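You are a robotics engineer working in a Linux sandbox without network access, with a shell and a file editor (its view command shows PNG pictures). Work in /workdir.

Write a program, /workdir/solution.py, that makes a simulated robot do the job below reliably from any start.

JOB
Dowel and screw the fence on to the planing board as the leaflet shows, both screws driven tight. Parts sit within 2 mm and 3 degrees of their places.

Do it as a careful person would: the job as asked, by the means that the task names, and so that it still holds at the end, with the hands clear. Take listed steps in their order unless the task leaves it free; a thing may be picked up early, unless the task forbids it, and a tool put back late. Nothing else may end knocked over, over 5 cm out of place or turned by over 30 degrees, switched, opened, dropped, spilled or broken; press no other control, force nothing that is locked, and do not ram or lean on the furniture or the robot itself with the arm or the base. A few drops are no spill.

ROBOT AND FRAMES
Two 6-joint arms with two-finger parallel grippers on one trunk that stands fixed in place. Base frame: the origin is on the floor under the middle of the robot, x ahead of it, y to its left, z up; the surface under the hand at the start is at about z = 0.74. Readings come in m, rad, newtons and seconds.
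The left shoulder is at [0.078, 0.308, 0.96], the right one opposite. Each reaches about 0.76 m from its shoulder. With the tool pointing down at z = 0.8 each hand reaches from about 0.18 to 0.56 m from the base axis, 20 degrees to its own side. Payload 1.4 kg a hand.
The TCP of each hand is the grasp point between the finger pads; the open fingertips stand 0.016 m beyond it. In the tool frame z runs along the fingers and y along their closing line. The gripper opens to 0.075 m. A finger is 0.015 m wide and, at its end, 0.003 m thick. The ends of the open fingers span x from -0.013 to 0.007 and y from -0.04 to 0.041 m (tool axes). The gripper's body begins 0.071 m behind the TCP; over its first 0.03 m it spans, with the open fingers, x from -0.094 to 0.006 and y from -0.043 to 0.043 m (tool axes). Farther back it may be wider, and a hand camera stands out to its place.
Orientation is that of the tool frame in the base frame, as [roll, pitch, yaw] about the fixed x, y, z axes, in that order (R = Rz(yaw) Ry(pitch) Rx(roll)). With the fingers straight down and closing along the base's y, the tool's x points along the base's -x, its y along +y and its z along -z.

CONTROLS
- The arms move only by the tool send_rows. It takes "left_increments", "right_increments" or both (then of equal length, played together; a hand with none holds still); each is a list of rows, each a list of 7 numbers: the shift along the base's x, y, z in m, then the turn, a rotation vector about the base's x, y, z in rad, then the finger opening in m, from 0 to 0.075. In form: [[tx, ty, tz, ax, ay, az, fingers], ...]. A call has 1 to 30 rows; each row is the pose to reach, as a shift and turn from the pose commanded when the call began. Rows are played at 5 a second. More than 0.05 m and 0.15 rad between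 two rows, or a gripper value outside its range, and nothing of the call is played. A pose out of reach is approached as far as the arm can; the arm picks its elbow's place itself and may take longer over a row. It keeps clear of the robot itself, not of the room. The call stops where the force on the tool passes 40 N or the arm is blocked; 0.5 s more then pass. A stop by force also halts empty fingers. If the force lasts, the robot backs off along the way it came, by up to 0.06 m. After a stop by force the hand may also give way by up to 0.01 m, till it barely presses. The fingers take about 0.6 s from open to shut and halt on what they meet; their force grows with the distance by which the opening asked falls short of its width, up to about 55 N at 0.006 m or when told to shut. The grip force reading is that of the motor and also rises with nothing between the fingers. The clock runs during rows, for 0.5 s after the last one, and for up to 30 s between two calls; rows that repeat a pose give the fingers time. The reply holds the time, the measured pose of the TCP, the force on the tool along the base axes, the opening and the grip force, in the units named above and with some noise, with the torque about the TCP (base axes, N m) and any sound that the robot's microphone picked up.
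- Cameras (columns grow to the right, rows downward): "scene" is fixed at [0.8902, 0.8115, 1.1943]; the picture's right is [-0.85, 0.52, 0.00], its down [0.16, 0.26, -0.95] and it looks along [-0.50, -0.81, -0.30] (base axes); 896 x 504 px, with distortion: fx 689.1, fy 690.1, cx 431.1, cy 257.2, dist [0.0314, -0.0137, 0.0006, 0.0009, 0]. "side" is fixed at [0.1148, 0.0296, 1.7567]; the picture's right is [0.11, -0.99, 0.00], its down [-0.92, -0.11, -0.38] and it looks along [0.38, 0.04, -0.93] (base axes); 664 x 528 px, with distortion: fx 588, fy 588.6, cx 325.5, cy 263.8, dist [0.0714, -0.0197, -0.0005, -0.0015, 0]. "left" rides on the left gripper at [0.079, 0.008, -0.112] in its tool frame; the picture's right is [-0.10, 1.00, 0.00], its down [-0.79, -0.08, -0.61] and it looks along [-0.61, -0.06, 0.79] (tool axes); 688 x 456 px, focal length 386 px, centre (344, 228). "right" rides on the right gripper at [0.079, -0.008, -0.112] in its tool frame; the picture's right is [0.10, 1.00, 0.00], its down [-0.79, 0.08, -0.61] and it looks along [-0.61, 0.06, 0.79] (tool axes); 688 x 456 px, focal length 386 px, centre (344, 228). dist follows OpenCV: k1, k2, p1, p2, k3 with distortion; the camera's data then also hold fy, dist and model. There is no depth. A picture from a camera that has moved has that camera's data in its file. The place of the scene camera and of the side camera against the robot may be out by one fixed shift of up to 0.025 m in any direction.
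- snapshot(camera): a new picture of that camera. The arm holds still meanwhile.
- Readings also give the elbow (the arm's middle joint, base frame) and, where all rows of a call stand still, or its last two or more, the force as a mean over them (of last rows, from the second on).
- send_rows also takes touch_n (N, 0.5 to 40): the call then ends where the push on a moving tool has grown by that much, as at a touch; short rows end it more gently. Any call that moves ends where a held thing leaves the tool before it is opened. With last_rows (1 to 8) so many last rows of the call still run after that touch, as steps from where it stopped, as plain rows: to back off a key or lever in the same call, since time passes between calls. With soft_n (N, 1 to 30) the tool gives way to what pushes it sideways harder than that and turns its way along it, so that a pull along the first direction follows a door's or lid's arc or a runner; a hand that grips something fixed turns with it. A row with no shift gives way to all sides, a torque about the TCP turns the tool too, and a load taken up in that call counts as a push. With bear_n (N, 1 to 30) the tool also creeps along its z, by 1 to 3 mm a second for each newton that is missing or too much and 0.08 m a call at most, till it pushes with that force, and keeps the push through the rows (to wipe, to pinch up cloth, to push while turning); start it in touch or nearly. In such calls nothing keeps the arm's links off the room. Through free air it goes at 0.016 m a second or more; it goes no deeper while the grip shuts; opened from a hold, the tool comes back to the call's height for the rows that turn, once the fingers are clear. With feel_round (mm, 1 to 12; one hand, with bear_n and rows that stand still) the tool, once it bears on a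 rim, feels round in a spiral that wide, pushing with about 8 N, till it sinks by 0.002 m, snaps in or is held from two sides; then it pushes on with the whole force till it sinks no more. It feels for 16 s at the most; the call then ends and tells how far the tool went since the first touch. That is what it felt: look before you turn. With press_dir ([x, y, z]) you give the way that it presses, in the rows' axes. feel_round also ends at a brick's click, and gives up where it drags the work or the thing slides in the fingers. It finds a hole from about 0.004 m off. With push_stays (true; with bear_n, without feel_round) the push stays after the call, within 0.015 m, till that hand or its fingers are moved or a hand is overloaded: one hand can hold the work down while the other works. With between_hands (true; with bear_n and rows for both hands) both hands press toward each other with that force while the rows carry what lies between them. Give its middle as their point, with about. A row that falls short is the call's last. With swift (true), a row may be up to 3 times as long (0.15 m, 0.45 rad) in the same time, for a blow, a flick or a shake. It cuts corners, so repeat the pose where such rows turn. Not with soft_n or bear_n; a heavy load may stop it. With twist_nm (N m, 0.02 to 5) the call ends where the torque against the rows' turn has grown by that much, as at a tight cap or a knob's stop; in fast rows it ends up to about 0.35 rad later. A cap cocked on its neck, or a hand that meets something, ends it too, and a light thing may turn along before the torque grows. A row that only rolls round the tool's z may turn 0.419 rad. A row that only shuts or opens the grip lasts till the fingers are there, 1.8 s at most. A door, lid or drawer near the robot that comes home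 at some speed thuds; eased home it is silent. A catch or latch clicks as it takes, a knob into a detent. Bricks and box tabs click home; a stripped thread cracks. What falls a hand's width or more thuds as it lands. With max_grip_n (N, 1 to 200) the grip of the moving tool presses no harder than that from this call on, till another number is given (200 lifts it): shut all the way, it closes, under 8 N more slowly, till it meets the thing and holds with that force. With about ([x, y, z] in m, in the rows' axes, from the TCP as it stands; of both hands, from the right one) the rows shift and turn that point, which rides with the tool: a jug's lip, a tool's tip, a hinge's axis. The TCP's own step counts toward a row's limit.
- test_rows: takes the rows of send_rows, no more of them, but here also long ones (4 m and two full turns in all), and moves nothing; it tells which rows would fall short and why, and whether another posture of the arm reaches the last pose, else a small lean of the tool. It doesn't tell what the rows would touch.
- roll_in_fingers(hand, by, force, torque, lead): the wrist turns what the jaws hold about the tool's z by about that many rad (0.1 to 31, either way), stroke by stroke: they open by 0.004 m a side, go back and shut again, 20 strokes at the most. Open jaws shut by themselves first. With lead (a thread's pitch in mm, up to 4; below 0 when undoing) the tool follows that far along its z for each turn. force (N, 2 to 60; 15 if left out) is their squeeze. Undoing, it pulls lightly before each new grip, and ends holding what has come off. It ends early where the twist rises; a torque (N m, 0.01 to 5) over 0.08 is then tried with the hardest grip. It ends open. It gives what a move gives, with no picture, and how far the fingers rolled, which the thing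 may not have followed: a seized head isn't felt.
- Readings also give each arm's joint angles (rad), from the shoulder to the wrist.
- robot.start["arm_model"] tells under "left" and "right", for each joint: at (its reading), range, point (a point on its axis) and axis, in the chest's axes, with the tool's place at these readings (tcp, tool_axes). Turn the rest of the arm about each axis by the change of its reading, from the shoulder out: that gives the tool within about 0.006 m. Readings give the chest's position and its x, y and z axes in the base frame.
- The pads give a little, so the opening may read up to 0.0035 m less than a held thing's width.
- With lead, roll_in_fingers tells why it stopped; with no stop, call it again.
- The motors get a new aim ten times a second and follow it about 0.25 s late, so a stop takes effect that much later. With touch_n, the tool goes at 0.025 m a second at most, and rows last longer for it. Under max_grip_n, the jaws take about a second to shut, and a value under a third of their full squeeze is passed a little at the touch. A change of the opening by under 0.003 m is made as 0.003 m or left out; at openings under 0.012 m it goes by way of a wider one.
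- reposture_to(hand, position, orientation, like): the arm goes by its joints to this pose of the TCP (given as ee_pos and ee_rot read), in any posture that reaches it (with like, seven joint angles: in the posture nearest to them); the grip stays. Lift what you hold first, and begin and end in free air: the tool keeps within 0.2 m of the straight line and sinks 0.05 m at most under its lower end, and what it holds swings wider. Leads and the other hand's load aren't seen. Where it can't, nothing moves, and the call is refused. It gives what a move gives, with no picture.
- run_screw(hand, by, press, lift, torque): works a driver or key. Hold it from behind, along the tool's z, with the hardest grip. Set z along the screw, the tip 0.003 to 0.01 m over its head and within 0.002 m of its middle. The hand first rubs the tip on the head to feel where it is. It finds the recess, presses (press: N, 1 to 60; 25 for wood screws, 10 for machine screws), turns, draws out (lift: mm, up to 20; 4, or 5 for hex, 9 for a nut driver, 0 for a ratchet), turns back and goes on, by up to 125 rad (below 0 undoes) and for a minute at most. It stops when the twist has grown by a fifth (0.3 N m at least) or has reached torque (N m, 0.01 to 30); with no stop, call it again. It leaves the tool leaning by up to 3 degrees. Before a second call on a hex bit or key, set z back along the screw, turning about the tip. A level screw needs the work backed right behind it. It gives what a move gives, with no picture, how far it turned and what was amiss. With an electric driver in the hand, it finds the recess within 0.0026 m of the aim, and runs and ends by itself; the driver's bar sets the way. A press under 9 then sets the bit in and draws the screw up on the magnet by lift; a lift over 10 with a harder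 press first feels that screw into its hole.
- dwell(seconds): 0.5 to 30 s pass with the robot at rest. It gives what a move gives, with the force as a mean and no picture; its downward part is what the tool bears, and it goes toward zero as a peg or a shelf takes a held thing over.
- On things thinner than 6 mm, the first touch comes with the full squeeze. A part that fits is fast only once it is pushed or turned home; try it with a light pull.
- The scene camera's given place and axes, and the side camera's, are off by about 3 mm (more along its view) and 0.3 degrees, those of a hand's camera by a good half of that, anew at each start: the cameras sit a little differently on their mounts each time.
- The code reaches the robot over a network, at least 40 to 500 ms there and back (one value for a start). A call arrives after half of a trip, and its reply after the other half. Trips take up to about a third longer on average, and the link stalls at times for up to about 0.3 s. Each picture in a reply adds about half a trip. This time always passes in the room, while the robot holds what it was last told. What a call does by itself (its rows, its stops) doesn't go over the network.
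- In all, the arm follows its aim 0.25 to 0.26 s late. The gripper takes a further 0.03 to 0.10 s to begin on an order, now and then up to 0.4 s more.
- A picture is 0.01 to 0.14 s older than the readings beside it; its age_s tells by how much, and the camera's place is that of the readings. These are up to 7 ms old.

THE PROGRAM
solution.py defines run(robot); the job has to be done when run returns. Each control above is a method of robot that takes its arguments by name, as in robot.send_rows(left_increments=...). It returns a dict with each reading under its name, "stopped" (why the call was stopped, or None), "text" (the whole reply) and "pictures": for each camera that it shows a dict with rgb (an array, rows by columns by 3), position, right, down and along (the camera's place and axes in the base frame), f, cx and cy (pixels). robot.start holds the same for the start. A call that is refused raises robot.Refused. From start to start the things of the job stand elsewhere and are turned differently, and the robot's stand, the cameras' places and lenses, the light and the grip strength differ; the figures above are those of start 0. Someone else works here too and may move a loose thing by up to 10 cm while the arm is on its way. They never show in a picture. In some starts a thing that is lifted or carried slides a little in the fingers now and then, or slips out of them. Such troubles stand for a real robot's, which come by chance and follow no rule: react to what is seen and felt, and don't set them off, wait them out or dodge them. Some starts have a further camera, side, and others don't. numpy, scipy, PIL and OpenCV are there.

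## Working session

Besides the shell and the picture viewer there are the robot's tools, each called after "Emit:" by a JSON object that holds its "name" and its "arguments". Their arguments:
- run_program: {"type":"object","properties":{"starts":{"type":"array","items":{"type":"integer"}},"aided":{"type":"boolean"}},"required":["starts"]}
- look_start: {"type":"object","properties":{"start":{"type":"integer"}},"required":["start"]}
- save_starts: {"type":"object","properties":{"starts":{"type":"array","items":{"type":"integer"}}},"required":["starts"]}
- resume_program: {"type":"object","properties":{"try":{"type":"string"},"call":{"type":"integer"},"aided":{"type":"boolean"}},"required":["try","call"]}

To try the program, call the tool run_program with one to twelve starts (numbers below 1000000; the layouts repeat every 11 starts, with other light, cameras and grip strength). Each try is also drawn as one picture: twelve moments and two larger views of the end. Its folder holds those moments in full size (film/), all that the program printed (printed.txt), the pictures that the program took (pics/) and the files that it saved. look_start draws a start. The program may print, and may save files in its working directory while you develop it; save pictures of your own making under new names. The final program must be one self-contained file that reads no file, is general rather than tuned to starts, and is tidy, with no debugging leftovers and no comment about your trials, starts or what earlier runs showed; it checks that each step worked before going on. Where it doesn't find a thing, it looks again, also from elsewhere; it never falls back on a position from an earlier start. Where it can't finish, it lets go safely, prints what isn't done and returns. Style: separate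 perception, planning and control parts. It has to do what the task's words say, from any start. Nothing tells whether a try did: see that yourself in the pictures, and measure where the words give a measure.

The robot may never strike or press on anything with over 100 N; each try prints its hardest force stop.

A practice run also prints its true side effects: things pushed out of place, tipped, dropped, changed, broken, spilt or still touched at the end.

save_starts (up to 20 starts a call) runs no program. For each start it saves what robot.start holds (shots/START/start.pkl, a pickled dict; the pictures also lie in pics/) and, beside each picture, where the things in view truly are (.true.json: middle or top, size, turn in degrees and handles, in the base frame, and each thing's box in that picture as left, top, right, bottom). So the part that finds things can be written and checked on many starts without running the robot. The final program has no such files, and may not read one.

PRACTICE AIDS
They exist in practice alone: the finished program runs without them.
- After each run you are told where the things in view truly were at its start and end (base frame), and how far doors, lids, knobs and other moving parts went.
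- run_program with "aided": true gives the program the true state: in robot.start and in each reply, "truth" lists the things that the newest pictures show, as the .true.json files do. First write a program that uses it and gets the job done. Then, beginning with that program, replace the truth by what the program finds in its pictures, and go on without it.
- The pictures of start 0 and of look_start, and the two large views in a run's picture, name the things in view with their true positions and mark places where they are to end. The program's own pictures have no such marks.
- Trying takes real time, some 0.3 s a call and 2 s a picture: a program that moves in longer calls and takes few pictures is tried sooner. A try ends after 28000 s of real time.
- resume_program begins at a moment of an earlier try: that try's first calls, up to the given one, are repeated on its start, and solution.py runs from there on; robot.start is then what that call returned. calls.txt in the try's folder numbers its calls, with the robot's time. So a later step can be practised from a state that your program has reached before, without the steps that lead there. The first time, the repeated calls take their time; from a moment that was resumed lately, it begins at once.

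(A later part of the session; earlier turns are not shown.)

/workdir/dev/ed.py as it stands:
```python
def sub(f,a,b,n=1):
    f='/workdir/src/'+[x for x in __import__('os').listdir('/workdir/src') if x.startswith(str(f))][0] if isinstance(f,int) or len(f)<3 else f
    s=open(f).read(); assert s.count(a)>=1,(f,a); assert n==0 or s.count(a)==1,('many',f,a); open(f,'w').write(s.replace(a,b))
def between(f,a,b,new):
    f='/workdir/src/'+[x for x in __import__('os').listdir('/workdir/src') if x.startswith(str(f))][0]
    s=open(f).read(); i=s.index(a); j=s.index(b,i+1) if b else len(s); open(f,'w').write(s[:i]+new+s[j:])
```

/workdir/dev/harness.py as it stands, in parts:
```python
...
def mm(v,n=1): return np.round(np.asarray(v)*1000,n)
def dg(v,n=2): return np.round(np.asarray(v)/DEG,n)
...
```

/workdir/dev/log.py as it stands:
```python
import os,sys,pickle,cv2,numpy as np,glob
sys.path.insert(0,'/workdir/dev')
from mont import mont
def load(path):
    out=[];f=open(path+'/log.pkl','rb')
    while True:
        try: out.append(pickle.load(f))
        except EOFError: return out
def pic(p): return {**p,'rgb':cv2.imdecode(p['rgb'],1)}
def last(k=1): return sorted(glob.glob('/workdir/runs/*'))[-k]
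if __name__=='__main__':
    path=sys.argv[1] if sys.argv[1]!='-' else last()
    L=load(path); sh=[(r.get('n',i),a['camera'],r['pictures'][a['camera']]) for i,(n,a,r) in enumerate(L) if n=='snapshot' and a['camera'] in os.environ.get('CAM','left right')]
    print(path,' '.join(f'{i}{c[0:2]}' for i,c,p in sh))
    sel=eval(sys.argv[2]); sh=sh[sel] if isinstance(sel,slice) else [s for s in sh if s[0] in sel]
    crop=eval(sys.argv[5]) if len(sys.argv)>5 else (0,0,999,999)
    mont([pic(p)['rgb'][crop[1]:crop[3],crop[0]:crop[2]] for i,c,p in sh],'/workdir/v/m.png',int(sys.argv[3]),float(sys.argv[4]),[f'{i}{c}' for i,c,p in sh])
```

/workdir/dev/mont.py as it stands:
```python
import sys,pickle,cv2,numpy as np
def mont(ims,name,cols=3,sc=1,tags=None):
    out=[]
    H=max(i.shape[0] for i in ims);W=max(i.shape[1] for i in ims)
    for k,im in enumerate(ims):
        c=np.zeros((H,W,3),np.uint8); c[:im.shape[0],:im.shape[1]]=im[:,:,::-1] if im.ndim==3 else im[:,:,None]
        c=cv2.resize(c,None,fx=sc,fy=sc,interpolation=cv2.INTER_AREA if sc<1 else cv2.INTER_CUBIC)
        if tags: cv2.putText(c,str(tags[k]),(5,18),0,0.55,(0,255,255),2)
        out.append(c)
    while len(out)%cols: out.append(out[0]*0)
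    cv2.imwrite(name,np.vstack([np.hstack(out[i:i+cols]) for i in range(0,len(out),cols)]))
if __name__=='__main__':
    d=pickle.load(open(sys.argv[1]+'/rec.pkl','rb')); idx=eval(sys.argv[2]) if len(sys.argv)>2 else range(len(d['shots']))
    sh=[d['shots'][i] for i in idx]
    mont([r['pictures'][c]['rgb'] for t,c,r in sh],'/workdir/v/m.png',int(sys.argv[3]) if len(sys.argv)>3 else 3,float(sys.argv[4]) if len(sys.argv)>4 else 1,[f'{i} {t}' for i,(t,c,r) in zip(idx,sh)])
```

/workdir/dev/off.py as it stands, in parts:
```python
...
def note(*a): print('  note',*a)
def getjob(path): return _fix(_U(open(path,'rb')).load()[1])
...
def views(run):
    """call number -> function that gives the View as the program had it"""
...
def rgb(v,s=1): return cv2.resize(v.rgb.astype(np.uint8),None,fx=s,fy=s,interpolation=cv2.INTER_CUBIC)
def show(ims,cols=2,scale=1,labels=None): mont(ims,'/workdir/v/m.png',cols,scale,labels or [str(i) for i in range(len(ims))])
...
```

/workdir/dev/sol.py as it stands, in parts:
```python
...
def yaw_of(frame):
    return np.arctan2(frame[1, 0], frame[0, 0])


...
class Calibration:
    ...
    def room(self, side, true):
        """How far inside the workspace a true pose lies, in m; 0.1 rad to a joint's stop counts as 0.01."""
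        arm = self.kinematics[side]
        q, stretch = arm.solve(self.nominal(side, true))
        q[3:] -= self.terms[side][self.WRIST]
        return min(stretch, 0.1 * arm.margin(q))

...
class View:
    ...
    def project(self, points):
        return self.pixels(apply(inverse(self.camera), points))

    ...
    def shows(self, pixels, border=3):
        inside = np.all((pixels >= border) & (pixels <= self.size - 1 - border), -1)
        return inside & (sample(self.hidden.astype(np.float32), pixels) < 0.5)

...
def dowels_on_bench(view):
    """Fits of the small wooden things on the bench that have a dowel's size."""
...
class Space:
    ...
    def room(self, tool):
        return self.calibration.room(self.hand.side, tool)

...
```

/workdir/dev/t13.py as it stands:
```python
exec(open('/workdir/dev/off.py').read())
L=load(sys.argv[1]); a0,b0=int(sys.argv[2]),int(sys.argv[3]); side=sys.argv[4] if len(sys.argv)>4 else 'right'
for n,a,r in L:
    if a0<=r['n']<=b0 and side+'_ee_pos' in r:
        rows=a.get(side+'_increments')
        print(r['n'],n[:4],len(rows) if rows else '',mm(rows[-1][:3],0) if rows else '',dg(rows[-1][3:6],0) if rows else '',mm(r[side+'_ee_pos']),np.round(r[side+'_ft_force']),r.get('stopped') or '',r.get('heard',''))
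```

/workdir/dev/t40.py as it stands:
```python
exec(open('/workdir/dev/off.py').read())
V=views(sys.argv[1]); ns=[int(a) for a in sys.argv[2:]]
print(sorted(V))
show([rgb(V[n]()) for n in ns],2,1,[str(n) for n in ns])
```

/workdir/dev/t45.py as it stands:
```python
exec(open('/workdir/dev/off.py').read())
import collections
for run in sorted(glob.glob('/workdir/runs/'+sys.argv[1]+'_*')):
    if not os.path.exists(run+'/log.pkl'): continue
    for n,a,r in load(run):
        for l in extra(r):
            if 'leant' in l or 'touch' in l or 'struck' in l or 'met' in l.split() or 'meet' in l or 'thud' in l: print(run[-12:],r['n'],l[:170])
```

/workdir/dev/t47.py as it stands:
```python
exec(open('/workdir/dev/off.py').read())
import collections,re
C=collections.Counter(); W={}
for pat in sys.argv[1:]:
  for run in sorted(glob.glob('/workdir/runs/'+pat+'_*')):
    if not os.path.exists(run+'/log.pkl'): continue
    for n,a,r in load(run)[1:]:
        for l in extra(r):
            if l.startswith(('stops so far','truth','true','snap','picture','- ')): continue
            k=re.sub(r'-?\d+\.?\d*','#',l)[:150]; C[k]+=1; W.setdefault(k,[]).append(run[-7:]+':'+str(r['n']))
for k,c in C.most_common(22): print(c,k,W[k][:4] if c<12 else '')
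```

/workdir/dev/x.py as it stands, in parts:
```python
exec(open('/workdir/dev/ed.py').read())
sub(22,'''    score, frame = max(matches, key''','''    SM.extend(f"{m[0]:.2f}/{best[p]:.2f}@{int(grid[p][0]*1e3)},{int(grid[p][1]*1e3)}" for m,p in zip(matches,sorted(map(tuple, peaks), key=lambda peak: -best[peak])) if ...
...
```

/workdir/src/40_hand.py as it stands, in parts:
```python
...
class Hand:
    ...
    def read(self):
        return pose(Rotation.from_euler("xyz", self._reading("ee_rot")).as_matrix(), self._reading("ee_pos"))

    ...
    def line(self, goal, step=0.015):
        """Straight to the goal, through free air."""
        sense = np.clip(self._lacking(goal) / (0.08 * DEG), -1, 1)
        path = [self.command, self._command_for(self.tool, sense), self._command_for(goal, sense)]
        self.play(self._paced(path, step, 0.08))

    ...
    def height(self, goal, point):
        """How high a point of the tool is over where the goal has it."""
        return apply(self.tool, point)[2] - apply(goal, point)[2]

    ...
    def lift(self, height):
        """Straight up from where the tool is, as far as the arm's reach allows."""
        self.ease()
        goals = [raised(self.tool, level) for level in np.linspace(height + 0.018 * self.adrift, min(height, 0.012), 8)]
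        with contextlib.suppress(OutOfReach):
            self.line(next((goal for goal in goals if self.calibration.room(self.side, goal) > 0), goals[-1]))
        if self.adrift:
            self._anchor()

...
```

```bash
cd /workdir; python3 dev/t45.py 066; python3 dev/t47.py 066; echo; W=170 dev/n runs/066_start79 | grep -v -e " bed [0-9]" | sed -n '/CHECKPOINT dowel2/,$p' | head -40; echo; W=170 dev/n runs/066_start76 | grep -v -e " bed [0-9]" | sed -n '/CHECKPOINT dowel1/,$p' | head -20; echo; grep -a -h "held up" runs/066_*/notes.txt
```

```text
/066_start79 357 heard: thud, thud
814 taken 
49 stopped in row # (right hand): the force on the tool passed its limit at # N (the readings are from after the stop); the commanded pose is now the mea 
18 heard: click 
8 stopped in row # (right hand): the arm was blocked (hand on something outside); the commanded pose is now the measured one ['start69:234', 'start70:267', 'start72:210', 'start73:274']
2 stopped in row # (right hand): the held thing left the tool; the commanded pose is now the measured one ['start75:171', 'start79:310']
1 stopped in row # (right hand): the arm was blocked; the commanded pose is now the measured one ['start70:614']
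1 heard: thud, thud ['start79:357']

271 CHECKPOINT dowel2
271 clock 452.4
271 fence cost [8.3 7.3 6.1 4.6 8.3 6.6 9.4 8 6.4 6.8 11.2 8.4]
286 nudged [17.8 0.5] 83.01 45.01 56.5
286 fence cost [6.4 6 34 36.2 38.5 4.9 4.5 4.4 5.5 5.7 5.5 5.3 7.1 7.2]
301 nudged [1.3 9.6] 56.5 18.5 37.15
301 fence cost [3.6]
303 fence right 2.6 122 125 [-2.4 0.5 0]
308 take right height 2.4 width 39.5
310 TROUBLE the right arm's move was cut short (stopped in row 5 (right hand): the held thing left the tool; the commanded pose is now the measured one) play:1797 < line:
312 anchor False [-0.8 0.5 -1.8]
322 fence cost [3.1]
324 fence right 2.0 111 119 [-0.4 0.3 0]
329 take right height 1.3 width 39.5
350 put 8.8
357 heard thud, thud
358 TROUBLE the fence is no longer where it was _take:2405 < fit:2384 < persist:2810
371 TROUBLE the fence is no longer where it was _take:2405 < fit:2384 < persist:2810
383 TROUBLE the fence is no longer where it was _take:2405 < fit:2384 < persist:2810
396 TROUBLE the fence is no longer where it was _take:2405 < fit:2384 < persist:2810
396 CHECKPOINT thefence
396 clock 759.4 ['the fence']
396 CHECKPOINT screw1
396 clock 759.4 ['the fence', 'screw 1']
396 CHECKPOINT screw2
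396 clock 759.4 ['the fence', 'screw 1', 'screw 2']

131 CHECKPOINT dowel1
131 clock 215.8
131 dowel [716.7 -82.1 744] right cost 5.29
133 seen [0 0 0] 0.0
150 nearer [-4.4 -4.9 2.3]
151 take right height 0.8 width 0.0
154 TROUBLE the grip missed take:2133 < _fetch:2279 < _staged:2249 < fit:2235 < persist:2810
166 match 0.26 [0.26] 0.18
168 match 0.3 [0.3] 0.07
168 TROUBLE no dowel is to be had _fetch:2273 < _staged:2249 < fit:2235 < persist:2810
180 match 0.26 [0.26] 0.17
182 match 0 [] 0.04
182 TROUBLE no dowel is to be had _fetch:2273 < _staged:2249 < fit:2235 < persist:2810
194 match 0.27 [0.27] 0.17
196 match 0 [] 0.04
196 TROUBLE no dowel is to be had _fetch:2273 < _staged:2249 < fit:2235 < persist:2810
208 match 0 [] 0.04
210 match 0.33 [0.33] 0.07
210 TROUBLE no dowel is to be had _fetch:2273 < _staged:2249 < fit:2235 < persist:2810
210 CHECKPOINT dowel2
```

View /workdir/runs/066_start79/film.png

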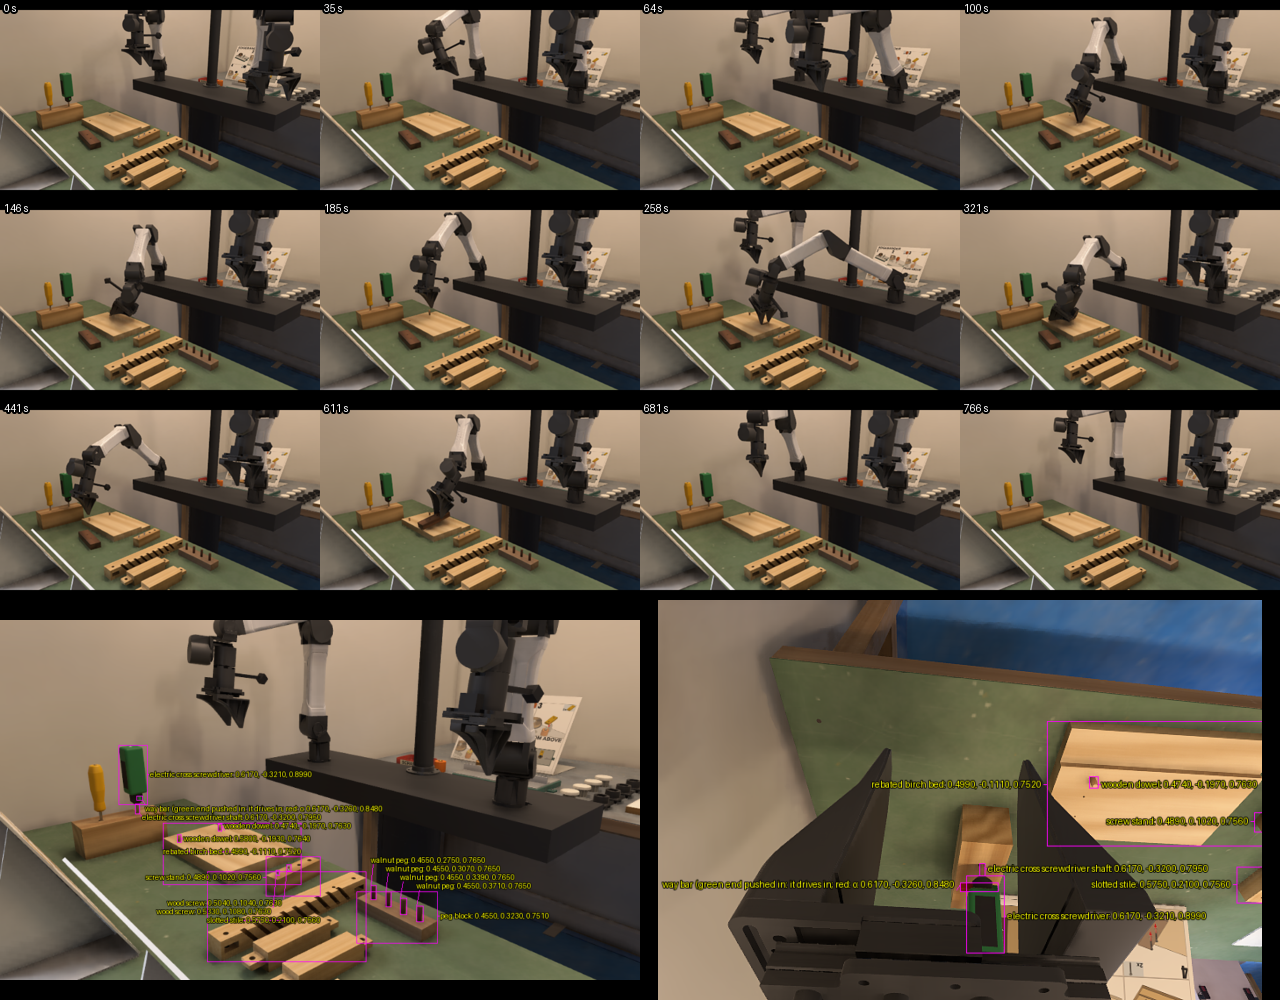

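```bash
cd /workdir; python3 dev/t13.py runs/066_start79 322 360; python3 - <<'EOF'
import sys; sys.path.insert(0,'dev')
from log import load
for n,a,r in load('runs/066_start79'):
    if 326<=r['n']<=360 and 'right_grip_width' in r: print(r['n'],r['clock'],r['right_grip_width'],r['right_grasp_force'],end=' | ')
EOF
ls runs/066_start79/film; python3 dev/t40.py runs/066_start79 324 356 358
```

```text
323 send 14 [ 233.   93. -173.] [ 21. -34.  12.] [653.7 -48.5 791.2] [-5. -2.  0.]  
325 send 5 [ -0.  -4. -28.] [-0.  0.  0.] [654.9 -52.7 766.5] [ 0. -0. -1.]  
326 send 2 [ 0.  5. -3.] [ 1. -0. -0.] [653.9 -51.2 761. ] [-2. -1.  0.]  
327 send 5 [ -2.  -1. -13.] [-1.  0.  1.] [653.6 -50.9 754. ] [-2. -2.  2.]  
328 send 2 [-7. -4. -5.] [-1.  2. -1.] [653.8 -52.8 753.7] [-6. -3.  3.]  
329 send 4 [0. 0. 0.] [0. 0. 0.] [653.6 -50.7 754.2] [2. 0. 3.]  
330 send 2 [10.  4. 15.] [ 1. -2.  0.] [654.3 -50.6 754.5] [-2.  0.  1.]  
331 send 5 [ 1. -0. 40.] [ 0. -0.  0.] [649.5 -53.9 782.2] [10.  4. -2.]  
332 send 15 [-155.  -24.   18.] [ -1.   0. -36.] [496.1 -77.2 803.9] [ 1.  0. -2.]  
333 send 4 [ -3.   2. -27.] [-0.  0.  0.] [502.5 -71.2 794.4] [-0. -1.  1.]  
334 send 2 [-1.  1. -1.] [-0.  1.  0.] [503.2 -70.1 793.6] [-2. -2.  2.]  
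335 send 2 [-5. -3. -5.] [-1.  1.  0.] [503.2 -70.8 792.5] [-3. -1.  2.]  
336 send 3 [2. 1. 2.] [-0. -0.  1.] [503.  -69.4 793.1] [-2.  1.  1.]  
337 send 2 [-3. -8. -5.] [-0.  1. -1.] [503.3 -70.2 792.2] [-2. -2.  3.]  
338 send 3 [2. 1. 2.] [ 0.  0. -0.] [504.2 -71.6 792.4] [-1. -0.  3.]  
339 send 2 [-4. -3. -4.] [-0.  1.  0.] [504.4 -72.1 791.9] [-1.  1.  3.]  
340 send 2 [-4.  2. -2.] [-0.  0.  0.] [503.  -69.9 792.1] [-0.  0.  2.]  
341 send 3 [-2. -1. -7.] [ 0.  1. -0.] [502.9 -69.7 790.2] [-1. -1.  4.]  
342 send 3 [-1. -1. -2.] [-1.  0.  1.] [503.1 -69.8 789.2] [-4. -2.  5.]  
343 send 2 [-1. -1. -2.] [ 0.  0. -0.] [502.6 -69.8 788.4] [-3. -1.  6.]  
344 send 2 [-1. -1. -2.] [-0.  0.  0.] [503.1 -71.6 786.2] [-4. -2.  5.]  
345 send 3 [4. 1. 2.] [ 1. -1. -1.] [503.8 -70.3 786.5] [-1. -1.  4.]  
346 send 2 [-4. -2. -2.] [-1.  1.  1.] [504.  -71.3 784.8] [-3. -2.  5.]  
347 send 3 [2. 1. 3.] [ 0. -1. -1.] [504.1 -71.1 785.5] [-2. -0.  2.]  
348 send 2 [-3. -2. -2.] [-0.  0. -0.] [503.7 -70.9 785.1] [-1. -1.  3.]  
349 send 6 [ -1.   2. -11.] [-0.  0.  1.] [503.1 -70.  782.6] [-2. -2.  9.]  
350 send 2 [-6. -3.  5.] [-1.  2. -0.] [503.2 -70.6 783.4] [2. 1. 2.]  
351 send 2 [0. 0. 0.] [0. 0. 0.] [494.3 -74.1 777.1] [2. 2. 5.]  
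352 send 4 [0. 0. 0.] [0. 0. 0.] [494.  -76.1 777.1] [-1. -1.  5.]  
353 send 1 [4. 0. 4.] [ 0. -1. -0.] [494.3 -76.6 777.4] [-1. -1.  5.]  
354 send 5 [ 3. -0. 39.] [ 0. -0. -0.] [477.2 -87.9 789.9] [ 1.  0. -1.]  
355 send 12 [-122.   27.   39.] [-14.  43.  36.] [365.6 -56.2 838.2] [-1. -1.  1.]  
357 send 10 [45. 32. 10.] [ 3. -4. -1.] [402.2 -25.5 846.1] [-2. -2. -0.]  thud, thud
359 send 6 [ 1. -0. 41.] [ 0. -1.  0.] [402.9 -26.  882.6] [-0.  0.  0.]  
360 send 17 [-106. -357.  103.] [  3.  -7. -40.] [ 296.8 -383.2  988.7] [ 1.  1. -0.]  
326 598.9 0.0578 0.0 | 327 600.8 0.0578 0.0 | 328 602.0 0.0578 0.1 | 329 603.8 0.0395 56.2 | 330 605.1 0.0395 55.5 | 331 607.1 0.0395 55.6 | 332 611.0 0.0393 56.0 | 333 612.6 0.0393 55.6 | 334 614.0 0.0393 55.6 | 335 615.2 0.0393 55.4 | 336 616.7 0.0393 55.7 | 337 618.0 0.0393 55.6 | 338 619.5 0.0393 55.6 | 339 620.7 0.0393 55.5 | 340 622.0 0.0393 55.7 | 341 623.5 0.0395 55.3 | 342 625.0 0.0393 55.6 | 343 626.2 0.0395 56.0 | 344 627.5 0.0395 56.0 | 345 628.9 0.0393 55.6 | 346 630.3 0.0393 55.8 | 347 631.8 0.0393 54.8 | 348 633.0 0.0393 56.0 | 349 635.1 0.0393 55.5 | 350 636.3 0.0393 55.4 | 351 637.8 0.0454 0.1 | 352 639.4 0.0583 0.1 | 353 640.5 0.0583 0.0 | 354 642.3 0.0583 0.0 | 355 645.7 0.0391 55.0 | 357 651.6 0.0581 0.1 | 359 654.7 0.0581 0.0 | 360 659.0 0.0581 0.0 | 00_0s.png
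01_35s.png
02_64s.png
03_100s.png
04_146s.png
05_185s.png
06_258s.png
07_321s.png
08_441s.png
09_611s.png
10_681s.png
11_766s.png
[2, 4, 7, 9, 11, 13, 15, 17, 20, 22, 24, 26, 28, 30, 33, 51, 62, 66, 100, 113, 123, 133, 151, 162, 165, 192, 206, 217, 229, 238, 254, 262, 274, 286, 289, 301, 303, 315, 317, 320, 322, 324, 356, 358, 362, 364, 367, 369, 371, 374, 376, 379, 381, 383, 387, 389, 392, 394, 396]
```

```bash
cd /workdir; python3 - <<'EOF'
import sys; sys.path.insert(0,'dev')
exec(open('dev/off.py').read())
V=views('runs/066_start79')
ims=[rgb(V[n]()) for n in (324,356,358)]
f=cv2.imread('runs/066_start79/film/09_611s.png')[...,::-1]
h,w=f.shape[:2]; c=f[int(h*.3):int(h*.85),int(w*.15):int(w*.6)]
ims.append(cv2.resize(c,(688,456),interpolation=cv2.INTER_CUBIC)); show(ims,2,1,['324','356','358','611s'])
EOF
```

```text
(no output)
```

View /workdir/v/m.png

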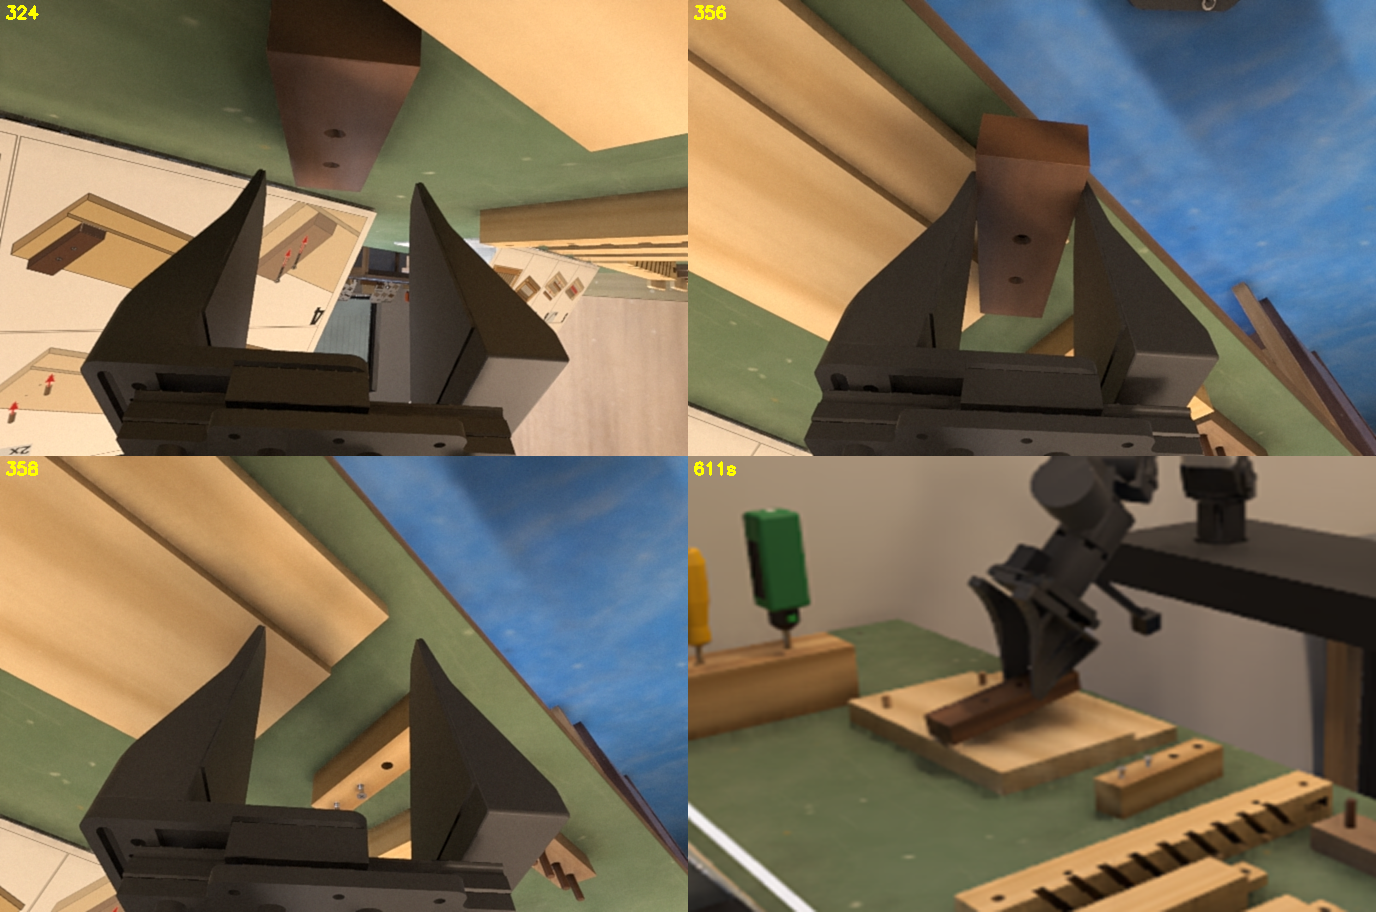

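```bash
cd /workdir; cat > /tmp/p.py <<'EOF'
exec(open('/workdir/dev/ed.py').read())
sub(40,"""        with contextlib.suppress(OutOfReach):
            self.line(next((goal for goal in goals if self.calibration.room(self.side, goal) > 0), goals[-1]))
""","""        goal = next((goal for goal in goals if self.calibration.room(self.side, goal) > 0), goals[-1])
        with contextlib.suppress(OutOfReach):
            self.line(goal)
            if not self.adrift and self.height(goal, np.zeros(3)) < -0.008:
                note("short lift", mm(height), mm(self.height(goal, np.zeros(3))), dg(self.trim))
                self.trim = np.zeros(6)
                self.line(goal)
""")
EOF
python3 /tmp/p.py; head -12 runs/066_start76/notes.txt; python3 dev/t13.py runs/066_start76 131 156; python3 - <<'EOF'
import sys; sys.path.insert(0,'dev')
exec(open('dev/off.py').read())
V=views('runs/066_start76'); job=getjob('runs/066_start76/findingtheparts.pkl'); ims=[];L=[]
for n in [n for n in V if n<32]+[133]:
    v=V[n](cal=job.crew.calibration); px=v.project(np.array([.719,-.066,.744]))
    F=dowels_on_bench(v)
    print(n,v.side,mm(v.camera[:3,3],0),px.round(),[(mm(f.world[:2,3],0).tolist(),float(dg(yaw_of(f.world),0)),round(f.overlap,2),round(f.share,2)) for f in F])
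    if v.shows(px[None])[0] or n==133:
        im=rgb(v); x,y=px.round().astype(int); im=np.pad(im,((60,60),(80,80),(0,0))); ims.append(cv2.resize(im[y:y+120,x:x+160],None,fx=2.5,fy=2.5,interpolation=cv2.INTER_CUBIC)); L.append(str(n))
show(ims,3,1,L)
EOF
```

```text
29 sightings 7 misfit 57 marks 1 tips ['left', 'right'] ('bed', 454.0, -200.0, -12.0) ('block', 598.0, -430.0, -1.0) ('fence', 576.0, 19.0, -12.0) ('stand', 423.0, 9.0, 0.0) dowels [ 601. -229.] [717. -82.]
29 CHECKPOINT findingtheparts
29 clock 57.1 []
29 dowel [ 601.3 -229.2  744. ] right cost 0.2
32 seen [-0.5  2.4  0. ] 0.27
48 nearer [-0.6 -1.9  1.7]
49 take right height 0.8 width 6.4
55 put 2.4
61 match 0.89 [0.89, 0.38] 0.27
61 on bed [-4.5 28.5 28. ] 0.0
67 take right height 4.3 width 6.4
71 held 7.5 [-0.8  1.3] 0.127
131 send 5 [ 2.  1. 39.] [ 0. -0.  0.] [ 418.9 -268.8  834.4] [ 0.  0. -0.]  
132 send 28 [289. 190. -39.] [ 15. -36.  39.] [711.1 -80.4 803.3] [-3. -1.  0.]  
134 send 5 [ -1.   5. -24.] [-0. -0.  1.] [710.  -75.2 778.3] [-9. -3.  2.]  
135 send 4 [-1. -5. -8.] [ 0.  1. -1.] [708.2 -76.5 768.9] [-9. -2.  2.]  
136 send 2 [ 3. -2.  6.] [-1. -1.  0.] [710.1 -79.3 771.6] [ 8.  2. -3.]  
137 send 5 [ -1.   2. -13.] [ 1.  1. -0.] [711.9 -78.2 767. ] [-4. -1.  1.]  
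138 send 2 [ -9.  -3. -11.] [-1.  3. -0.] [710.2 -78.2 767.3] [2. 0. 1.]  
139 send 3 [ 9.  4. 19.] [ 1. -3.  0.] [710.7 -77.5 768.1] [3. 1. 1.]  
140 send 2 [-1.  0.  9.] [-0.  0. -0.] [707.7 -80.2 773.2] [-9. -2.  3.]  
141 send 8 [-3. -8.  5.] [-0. -1.  0.] [703.6 -84.7 773.9] [ 2.  1. -0.]  
142 send 3 [-2.  8. -8.] [0. 0. 0.] [706.1 -80.8 776. ] [-4. -0.  1.]  
143 send 2 [-4. -2. -7.] [-1.  1.  0.] [701.9 -81.9 769. ] [-3. -2.  1.]  
144 send 2 [ 6.  1. 13.] [ 1. -2.  0.] [707.2 -79.9 778.1] [-3. -1.  0.]  
145 send 2 [ -6.  -2. -13.] [-0.  2. -1.] [702.5 -81.6 769.2] [1. 0. 2.]  
146 send 3 [ 8.  1. 15.] [ 0. -2.  0.] [706.3 -81.3 775.7] [-1. -1. -0.]  
147 send 2 [ -6.  -1. -12.] [-0.  2.  0.] [704.2 -81.3 770.2] [3. 0. 0.]  
148 send 2 [ 3.  2. 11.] [ 0. -1.  0.] [704.6 -81.2 774. ] [-2. -2. -1.]  
149 send 6 [ -0.  -0. -16.] [ 0.  0. -1.] [706.7 -80.9 767.7] [-3. -1.  0.]  
150 send 3 [ -9.  -4. -12.] [-1.  3. -0.] [705.8 -81.  766.8] [1. 0. 2.]  
151 send 8 [0. 0. 0.] [0. 0. 0.] [704.1 -82.1 766.8] [-2. -1.  2.]  
152 send 4 [0. 0. 0.] [0. 0. 0.] [703.1 -80.5 766.9] [-1.  0.  3.]  
153 send 2 [ 7.  4. 17.] [ 1. -2.  0.] [704.  -81.9 769.2] [ 5.  1. -2.]  
154 send 5 [ 2. -2. 42.] [ 0. -1. -0.] [705.6 -80.9 807.5] [-4. -2.  0.]  
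155 send 24 [-394. -296.  181.] [-18.  44. -43.] [ 314.8 -377.1  991.6] [1. 0. 2.]  
156 send    [ 314.7 -377.   991.5] [ 1. -0.  2.]  
2 left [ 219.  399. 1093.] [ 72. 345.] [([721.0, -90.0], -85.0, np.float64(0.82), 0.61)]
4 right [ 246. -322. 1079.] [485. 378.] []
6 right [ 354. -424. 1099.] [426. 326.] []
8 right [ 309. -405. 1092.] [487. 185.] [([599.0, -230.0], -111.0, np.float64(0.85), 0.97)]
10 right [ 421. -328. 1042.] [525. 204.] [([601.0, -229.0], -111.0, np.float64(0.9), 0.92), ([717.0, -77.0], -91.0, np.float64(0.84), 0.69)]
12 right [ 296. -289. 1102.] [-211.  220.] []
14 right [ 231. -257.  911.] [353. 229.] []
16 right [ 304. -213.  982.] [1000.  161.] []
19 left [ 259.   12. 1045.] [369. 315.] [([600.0, -230.0], -109.0, np.float64(0.83), 0.58)]
21 left [341.  51. 950.] [777.  29.] []
23 left [ 461.  257. 1040.] [562. 254.] [([717.0, -82.0], 94.0, np.float64(0.88), 0.89)]
25 left [ 331.  125. 1039.] [181. 298.] [([715.0, -80.0], -91.0, np.float64(0.84), 0.86)]
27 left [474. 370. 945.] [ 64. 242.] [([717.0, -87.0], 96.0, np.float64(0.81), 0.75)]
29 left [ 441.  334. 1078.] [501. 288.] [([719.0, -85.0], 93.0, np.float64(0.87), 0.81)]
133 right [ 615. -194.  798.] [383.  98.] [([726.0, -68.0], -89.0, np.float64(0.91), 0.72)]
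```

View /workdir/v/m.png

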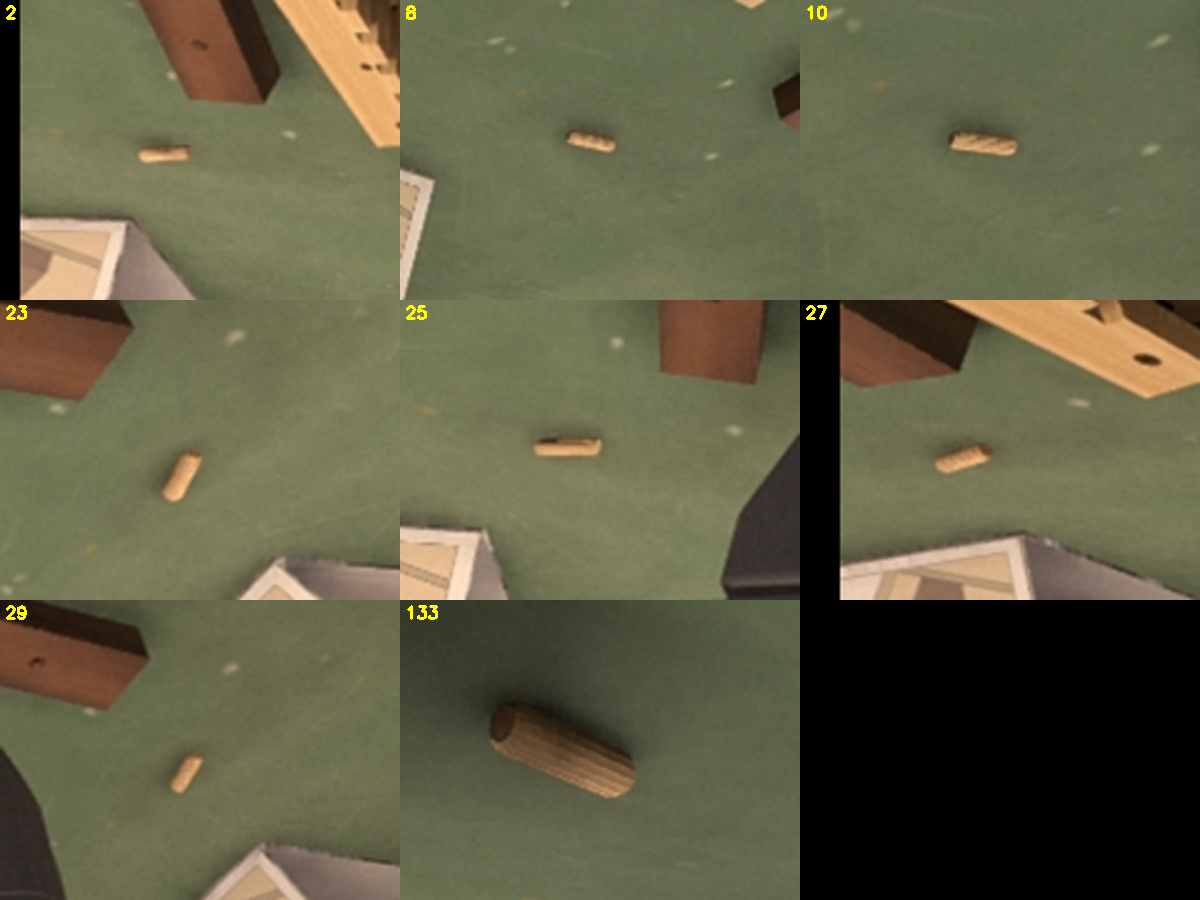

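```bash
cd /workdir; for r in runs/*_start21 runs/*_start32 runs/*_start43 runs/*_start54 runs/*_start65 runs/*_start10; do [ -f $r/notes.txt ] && grep -a -q "dowel \[7" $r/notes.txt && { echo == $r; grep -a -A4 "dowel \[7" $r/notes.txt | cut -c1-130 | head -24; }; done 2>/dev/null | tail -70; echo; grep -a -h -A3 " dowel \[" runs/06[36]_*/notes.txt | grep -a -e " dowel" -e seen -e nearer -e " take" | cut -d' ' -f2- | tr '\n' ' ' | sed 's/dowel \[/\n[/g' | awk '{gsub(/ +/," "); print}' | sort -t't' -k3 | cut -c1-140
```

```text
== runs/051_start21
146 dowel [717.8 -73.9 744. ] right cost 5.88
148 seen [1.  3.8 0. ] -0.06
155 take right height 4.0 width 6.2
161 put 3.8
169 on bed [-9.8 27.5 28. ] 9.88 0.61
== runs/052_start32
108 dowel [715.8 -75.  744. ] right cost 7.08
110 seen [ 0.4 -0.5  0. ] 1.87
115 take right height 4.6 width 0.0
118 TROUBLE the grip missed take:1990 < _fetch:2128 < _staged:2100 < fit:2086 < persist:2638
128 dowel [730.5 -73.3 744. ] right cost 5.57
130 seen [-0.5 -0.8  0. ] -0.23
135 take right height 4.3 width 6.0
141 put 3.9
147 on bed [-1.5 25.1 28. ] 14.97 0.78
== runs/055_start43
132 dowel [716.4 -76.4 744. ] right cost 7.31
134 seen [ 3.5 -1.1  0. ] 1.54
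138 take right height 7.5 width 0
141 TROUBLE the grip missed take:2007 < _fetch:2144 < _staged:2116 < fit:2102 < persist:2654
151 dowel [723.1 -74.7 744. ] right cost 5.41
153 seen [-1.   0.9  0. ] 0.2
159 TROUBLE the right arm's move was cut short (stopped in row 2 (right hand): the held thing left the tool; the commanded pose is
174 TROUBLE no dowel is to be had _fetch:2139 < _staged:2116 < fit:2102 < persist:2654
188 TROUBLE no dowel is to be had _fetch:2139 < _staged:2116 < fit:2102 < persist:2654
== runs/056_start54
145 dowel [714.2 -82.9 744. ] right cost 5.29
147 TROUBLE the dowel is no longer where it was sight_dowel:1182 < _fetch:2177 < _staged:2152 < fit:2138 < persist:2697
157 dowel [721.  -72.2 744. ] right cost 2.54
159 TROUBLE the dowel is no longer where it was sight_dowel:1182 < _fetch:2177 < _staged:2152 < fit:2138 < persist:2697
169 dowel [714.8 -81.3 744. ] right cost 5.29
171 seen [ 9.2 11.6  0. ] -3.3
178 take right height 2.2 width 6.8
184 put 2.7
190 match 0.71 [0.71, 0.06, 0.34] 0.17
== runs/063_start65
143 dowel [716.3 -76.9 744. ] right cost 5.29
145 seen [7.  4.9 0. ] 0.99
149 TROUBLE the right arm's move was cut short (stopped in row 2 (right hand): the force on the tool passed its limit at 40 N (the
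160 dowel [719.9 -74.6 744. ] right cost 5.29
162 seen [0. 0. 0.] 0.0
182 nearer [-2.3 -2.3  1.7]
183 take right height 1.8 width 6.6
203 put 11.1


[390. 117.1 744. ] right cost 0.2 seen [ 0. -0.3 0. ] 0.03 nearer [-1.5 -1.6 1.9] take right height 1.5 width 6.9 
[599.1 92.4 744. ] left cost 0.2 seen [ 1.8 -0.3 0. ] 1.71 take left height 0.4 width 6.7 
[589.8 220.6 744. ] left cost 0.2 seen [ 1.9 -0.1 0. ] -0.64 take left height 2.3 width 6.3 
[ 601.8 -229.1 744. ] right cost 0.2 seen [-0.1 0.9 0. ] -0.24 take right height 2.3 width 6.4 
[ 601.3 -229.2 744. ] right cost 0.2 seen [-0.5 2.4 0. ] 0.27 nearer [-0.6 -1.9 1.7] take right height 0.8 width 6.4 
[321.7 -24. 744. ] right cost 0.2 seen [-0.7 1.6 0. ] 3.22 take right height 0.9 width 6.5 
[496.5 147.9 744. ] left cost 0.2 seen [-1. 1.9 0. ] -0.72 nearer [-2.5 0.6 2.2] take left height 1.1 width 6.5 
[602. 89.3 744. ] left cost 0.2 seen [-1.5 2.8 0. ] -0.18 take left height 1.0 width 6.5 
[500.1 -6.3 744. ] left cost 0.2 seen [-1.8 2.6 0. ] 0.57 take left height 1.5 width 6.7 
[389.6 117.4 744. ] right cost 0.2 seen [-2.1 -1. 0. ] 0.19 take right height 2.2 width 6.7 
[501. -5.5 744. ] left cost 0.2 seen [-2.3 0.1 0. ] -0.22 nearer [-2. 1.2 2.1] take left height 0.4 width 6.5 
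[324.4 -21.1 744. ] right cost 0.2 seen [-3.9 -0.1 0. ] 0.89 take right height 2.3 width 6.4 
[496.4 149.9 744. ] left cost 0.2 seen [-4. -1.4 0. ] -0.11 take left height 1.2 width 6.2 
[490.5 127.5 744. ] left cost 0.2 seen [0.3 3.7 0. ] -0.31 take left height 0.1 width 6.4 
[592.2 221.2 744. ] left cost 0.2 seen [0.8 0.5 0. ] -0.17 take left height 0.8 width 6.5 
[489.6 126.7 744. ] left cost 0.2 seen [1.1 4. 0. ] 0.07 take left height 0.3 width 6.5 
[607.4 -79.8 744. ] right cost 0.6 seen [-0.5 2.8 0. ] 1.67 nearer [-2.4 -3.2 2.4] take right height 0.5 width 6.7 
[601.4 56. 744. ] left cost 0.6 seen [-1.1 2.7 0. ] 0.5 take left height 1.6 width 6.5 
[576.6 -16.9 744. ] right cost 0.6 seen [-1.2 1.6 0. ] 0.94 take right height 2.7 width 6.8 
[575.8 -17.3 744. ] right cost 0.6 seen [0.7 3.3 0. ] 1.93 nearer [-1.9 -3.3 2.2] take right height 0.9 width 6.6 
[606.3 -81.9 744. ] right cost 0.6 seen [0.8 6.2 0. ] 1.59 nearer [-2.2 -2.9 2. ] take right height 1.0 width 6.5 
[599.9 56.6 744. ] left cost 0.6 seen [0.9 1.6 0. ] -0.26 take left height 0.7 width 6.6 
[560.2 172.7 744. ] left cost 1.03 seen [ 0.3 -0.4 0. ] -0.25 take left height 1.5 width 6.6 
[560.4 173.6 744. ] left cost 1.03 seen [ 0.5 -0.8 0. ] 0.04 take left height 1.6 width 6.8 
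[541.7 110.7 744. ] left cost 1.64 seen [0.3 0.5 0. ] -0.94 nearer [-1.4 2.7 2.7] take left height 1.0 width 6.4 
[542. 111.8 744. ] left cost 1.64 seen [0.8 0.9 0. ] -0.45 nearer [-1.6 2.9 2.9] take left height 1.0 width 6.4 
[629.1 146.3 744. ] left cost 1.7 seen [ 0.9 -2.1 0. ] -0.68 nearer [-2.2 1.4 2.3] take left height 0.5 width 29.3 
[627.6 143.8 744. ] left cost 1.7 seen [1.6 1.4 0. ] -1.14 take left height 2.2 width 29.3 
[584.5 -56.9 744. ] right cost 1.84 seen [-0.8 0.3 0. ] 0.48 take right height 0.2 width 6.7 
[668. 28.1 744. ] left cost 1.87 seen [-3.8 3.3 0. ] -3.21 take left height -0.8 width 7.0 
[667.7 25.7 744. ] left cost 1.95 seen [0. 0. 0.] 0.0 take left height 0.2 width 7.0 
[640.1 -74.3 744. ] right cost 2.04 seen [-1.3 -0.9 0. ] 1.66 take right height 2.6 width 6.5 
[650.1 112.5 744. ] left cost 2.04 seen [-3.8 -0.9 0. ] -1.75 take left height 2.0 width 6.3 
[626.9 -37.2 744. ] right cost 2.1 seen [ 1.9 -0.5 0. ] 1.16 take right height 2.7 width 29.5 
[626.2 -37.9 744. ] right cost 2.1 seen [4.7 2.1 0. ] 4.15 nearer [-3.9 -1.1 2.4] take right height 1.1 width 29.0 
[648.2 -15.8 744. ] left cost 2.24 seen [ 1.8 -1.1 0. ] 0.54 nearer [-2. 3.2 1.9] take left height 1.1 width 6.5 
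[676.2 -70.3 744. ] right cost 2.24 seen [ 6.3 -2.6 0. ] 0.8 nearer [-3.7 0.6 1.9] take right height 1.6 width 6.8 
[651.8 -16.5 744. ] left cost 2.24 seen [-0. 0.5 0. ] 0.72 take left height 1.9 width 6.4 
[640. -73. 744.] right cost 2.24 seen [-4.4 0.9 0. ] 5.09 take right height 0.8 width 6.6 
[585.2 -56.3 744. ] right cost 2.67 seen [-0.6 0.1 0. ] 0.01 take right height 0.5 width 6.5 
[679.7 -71.2 744. ] right cost 3.07 seen [4.5 0. 0. ] 0.14 nearer [-4.9 -0.2 2.5] take right height 2.4 width 6.7 
[719.9 -74.6 744. ] right cost 5.29 seen [0. 0. 0.] 0.0 nearer [-2.3 -2.3 1.7] take right height 1.8 width 6.6 
[716.7 -82.1 744. ] right cost 5.29 seen [0. 0. 0.] 0.0 nearer [-4.4 -4.9 2.3] take right height 0.8 width 0.0 
[716.3 -76.9 744. ] right cost 5.29 seen [7. 4.9 0. ] 0.99 TROUBLE the right arm's move was cut short (stopped in row 2 (right hand): the fo
[649.8 113.3 744. ] left cost 6.47 seen [-1.2 -0.3 0. ] -0.13 nearer [-3.6 -4.8 3.2] take left height 1.1 width 6.4 
```

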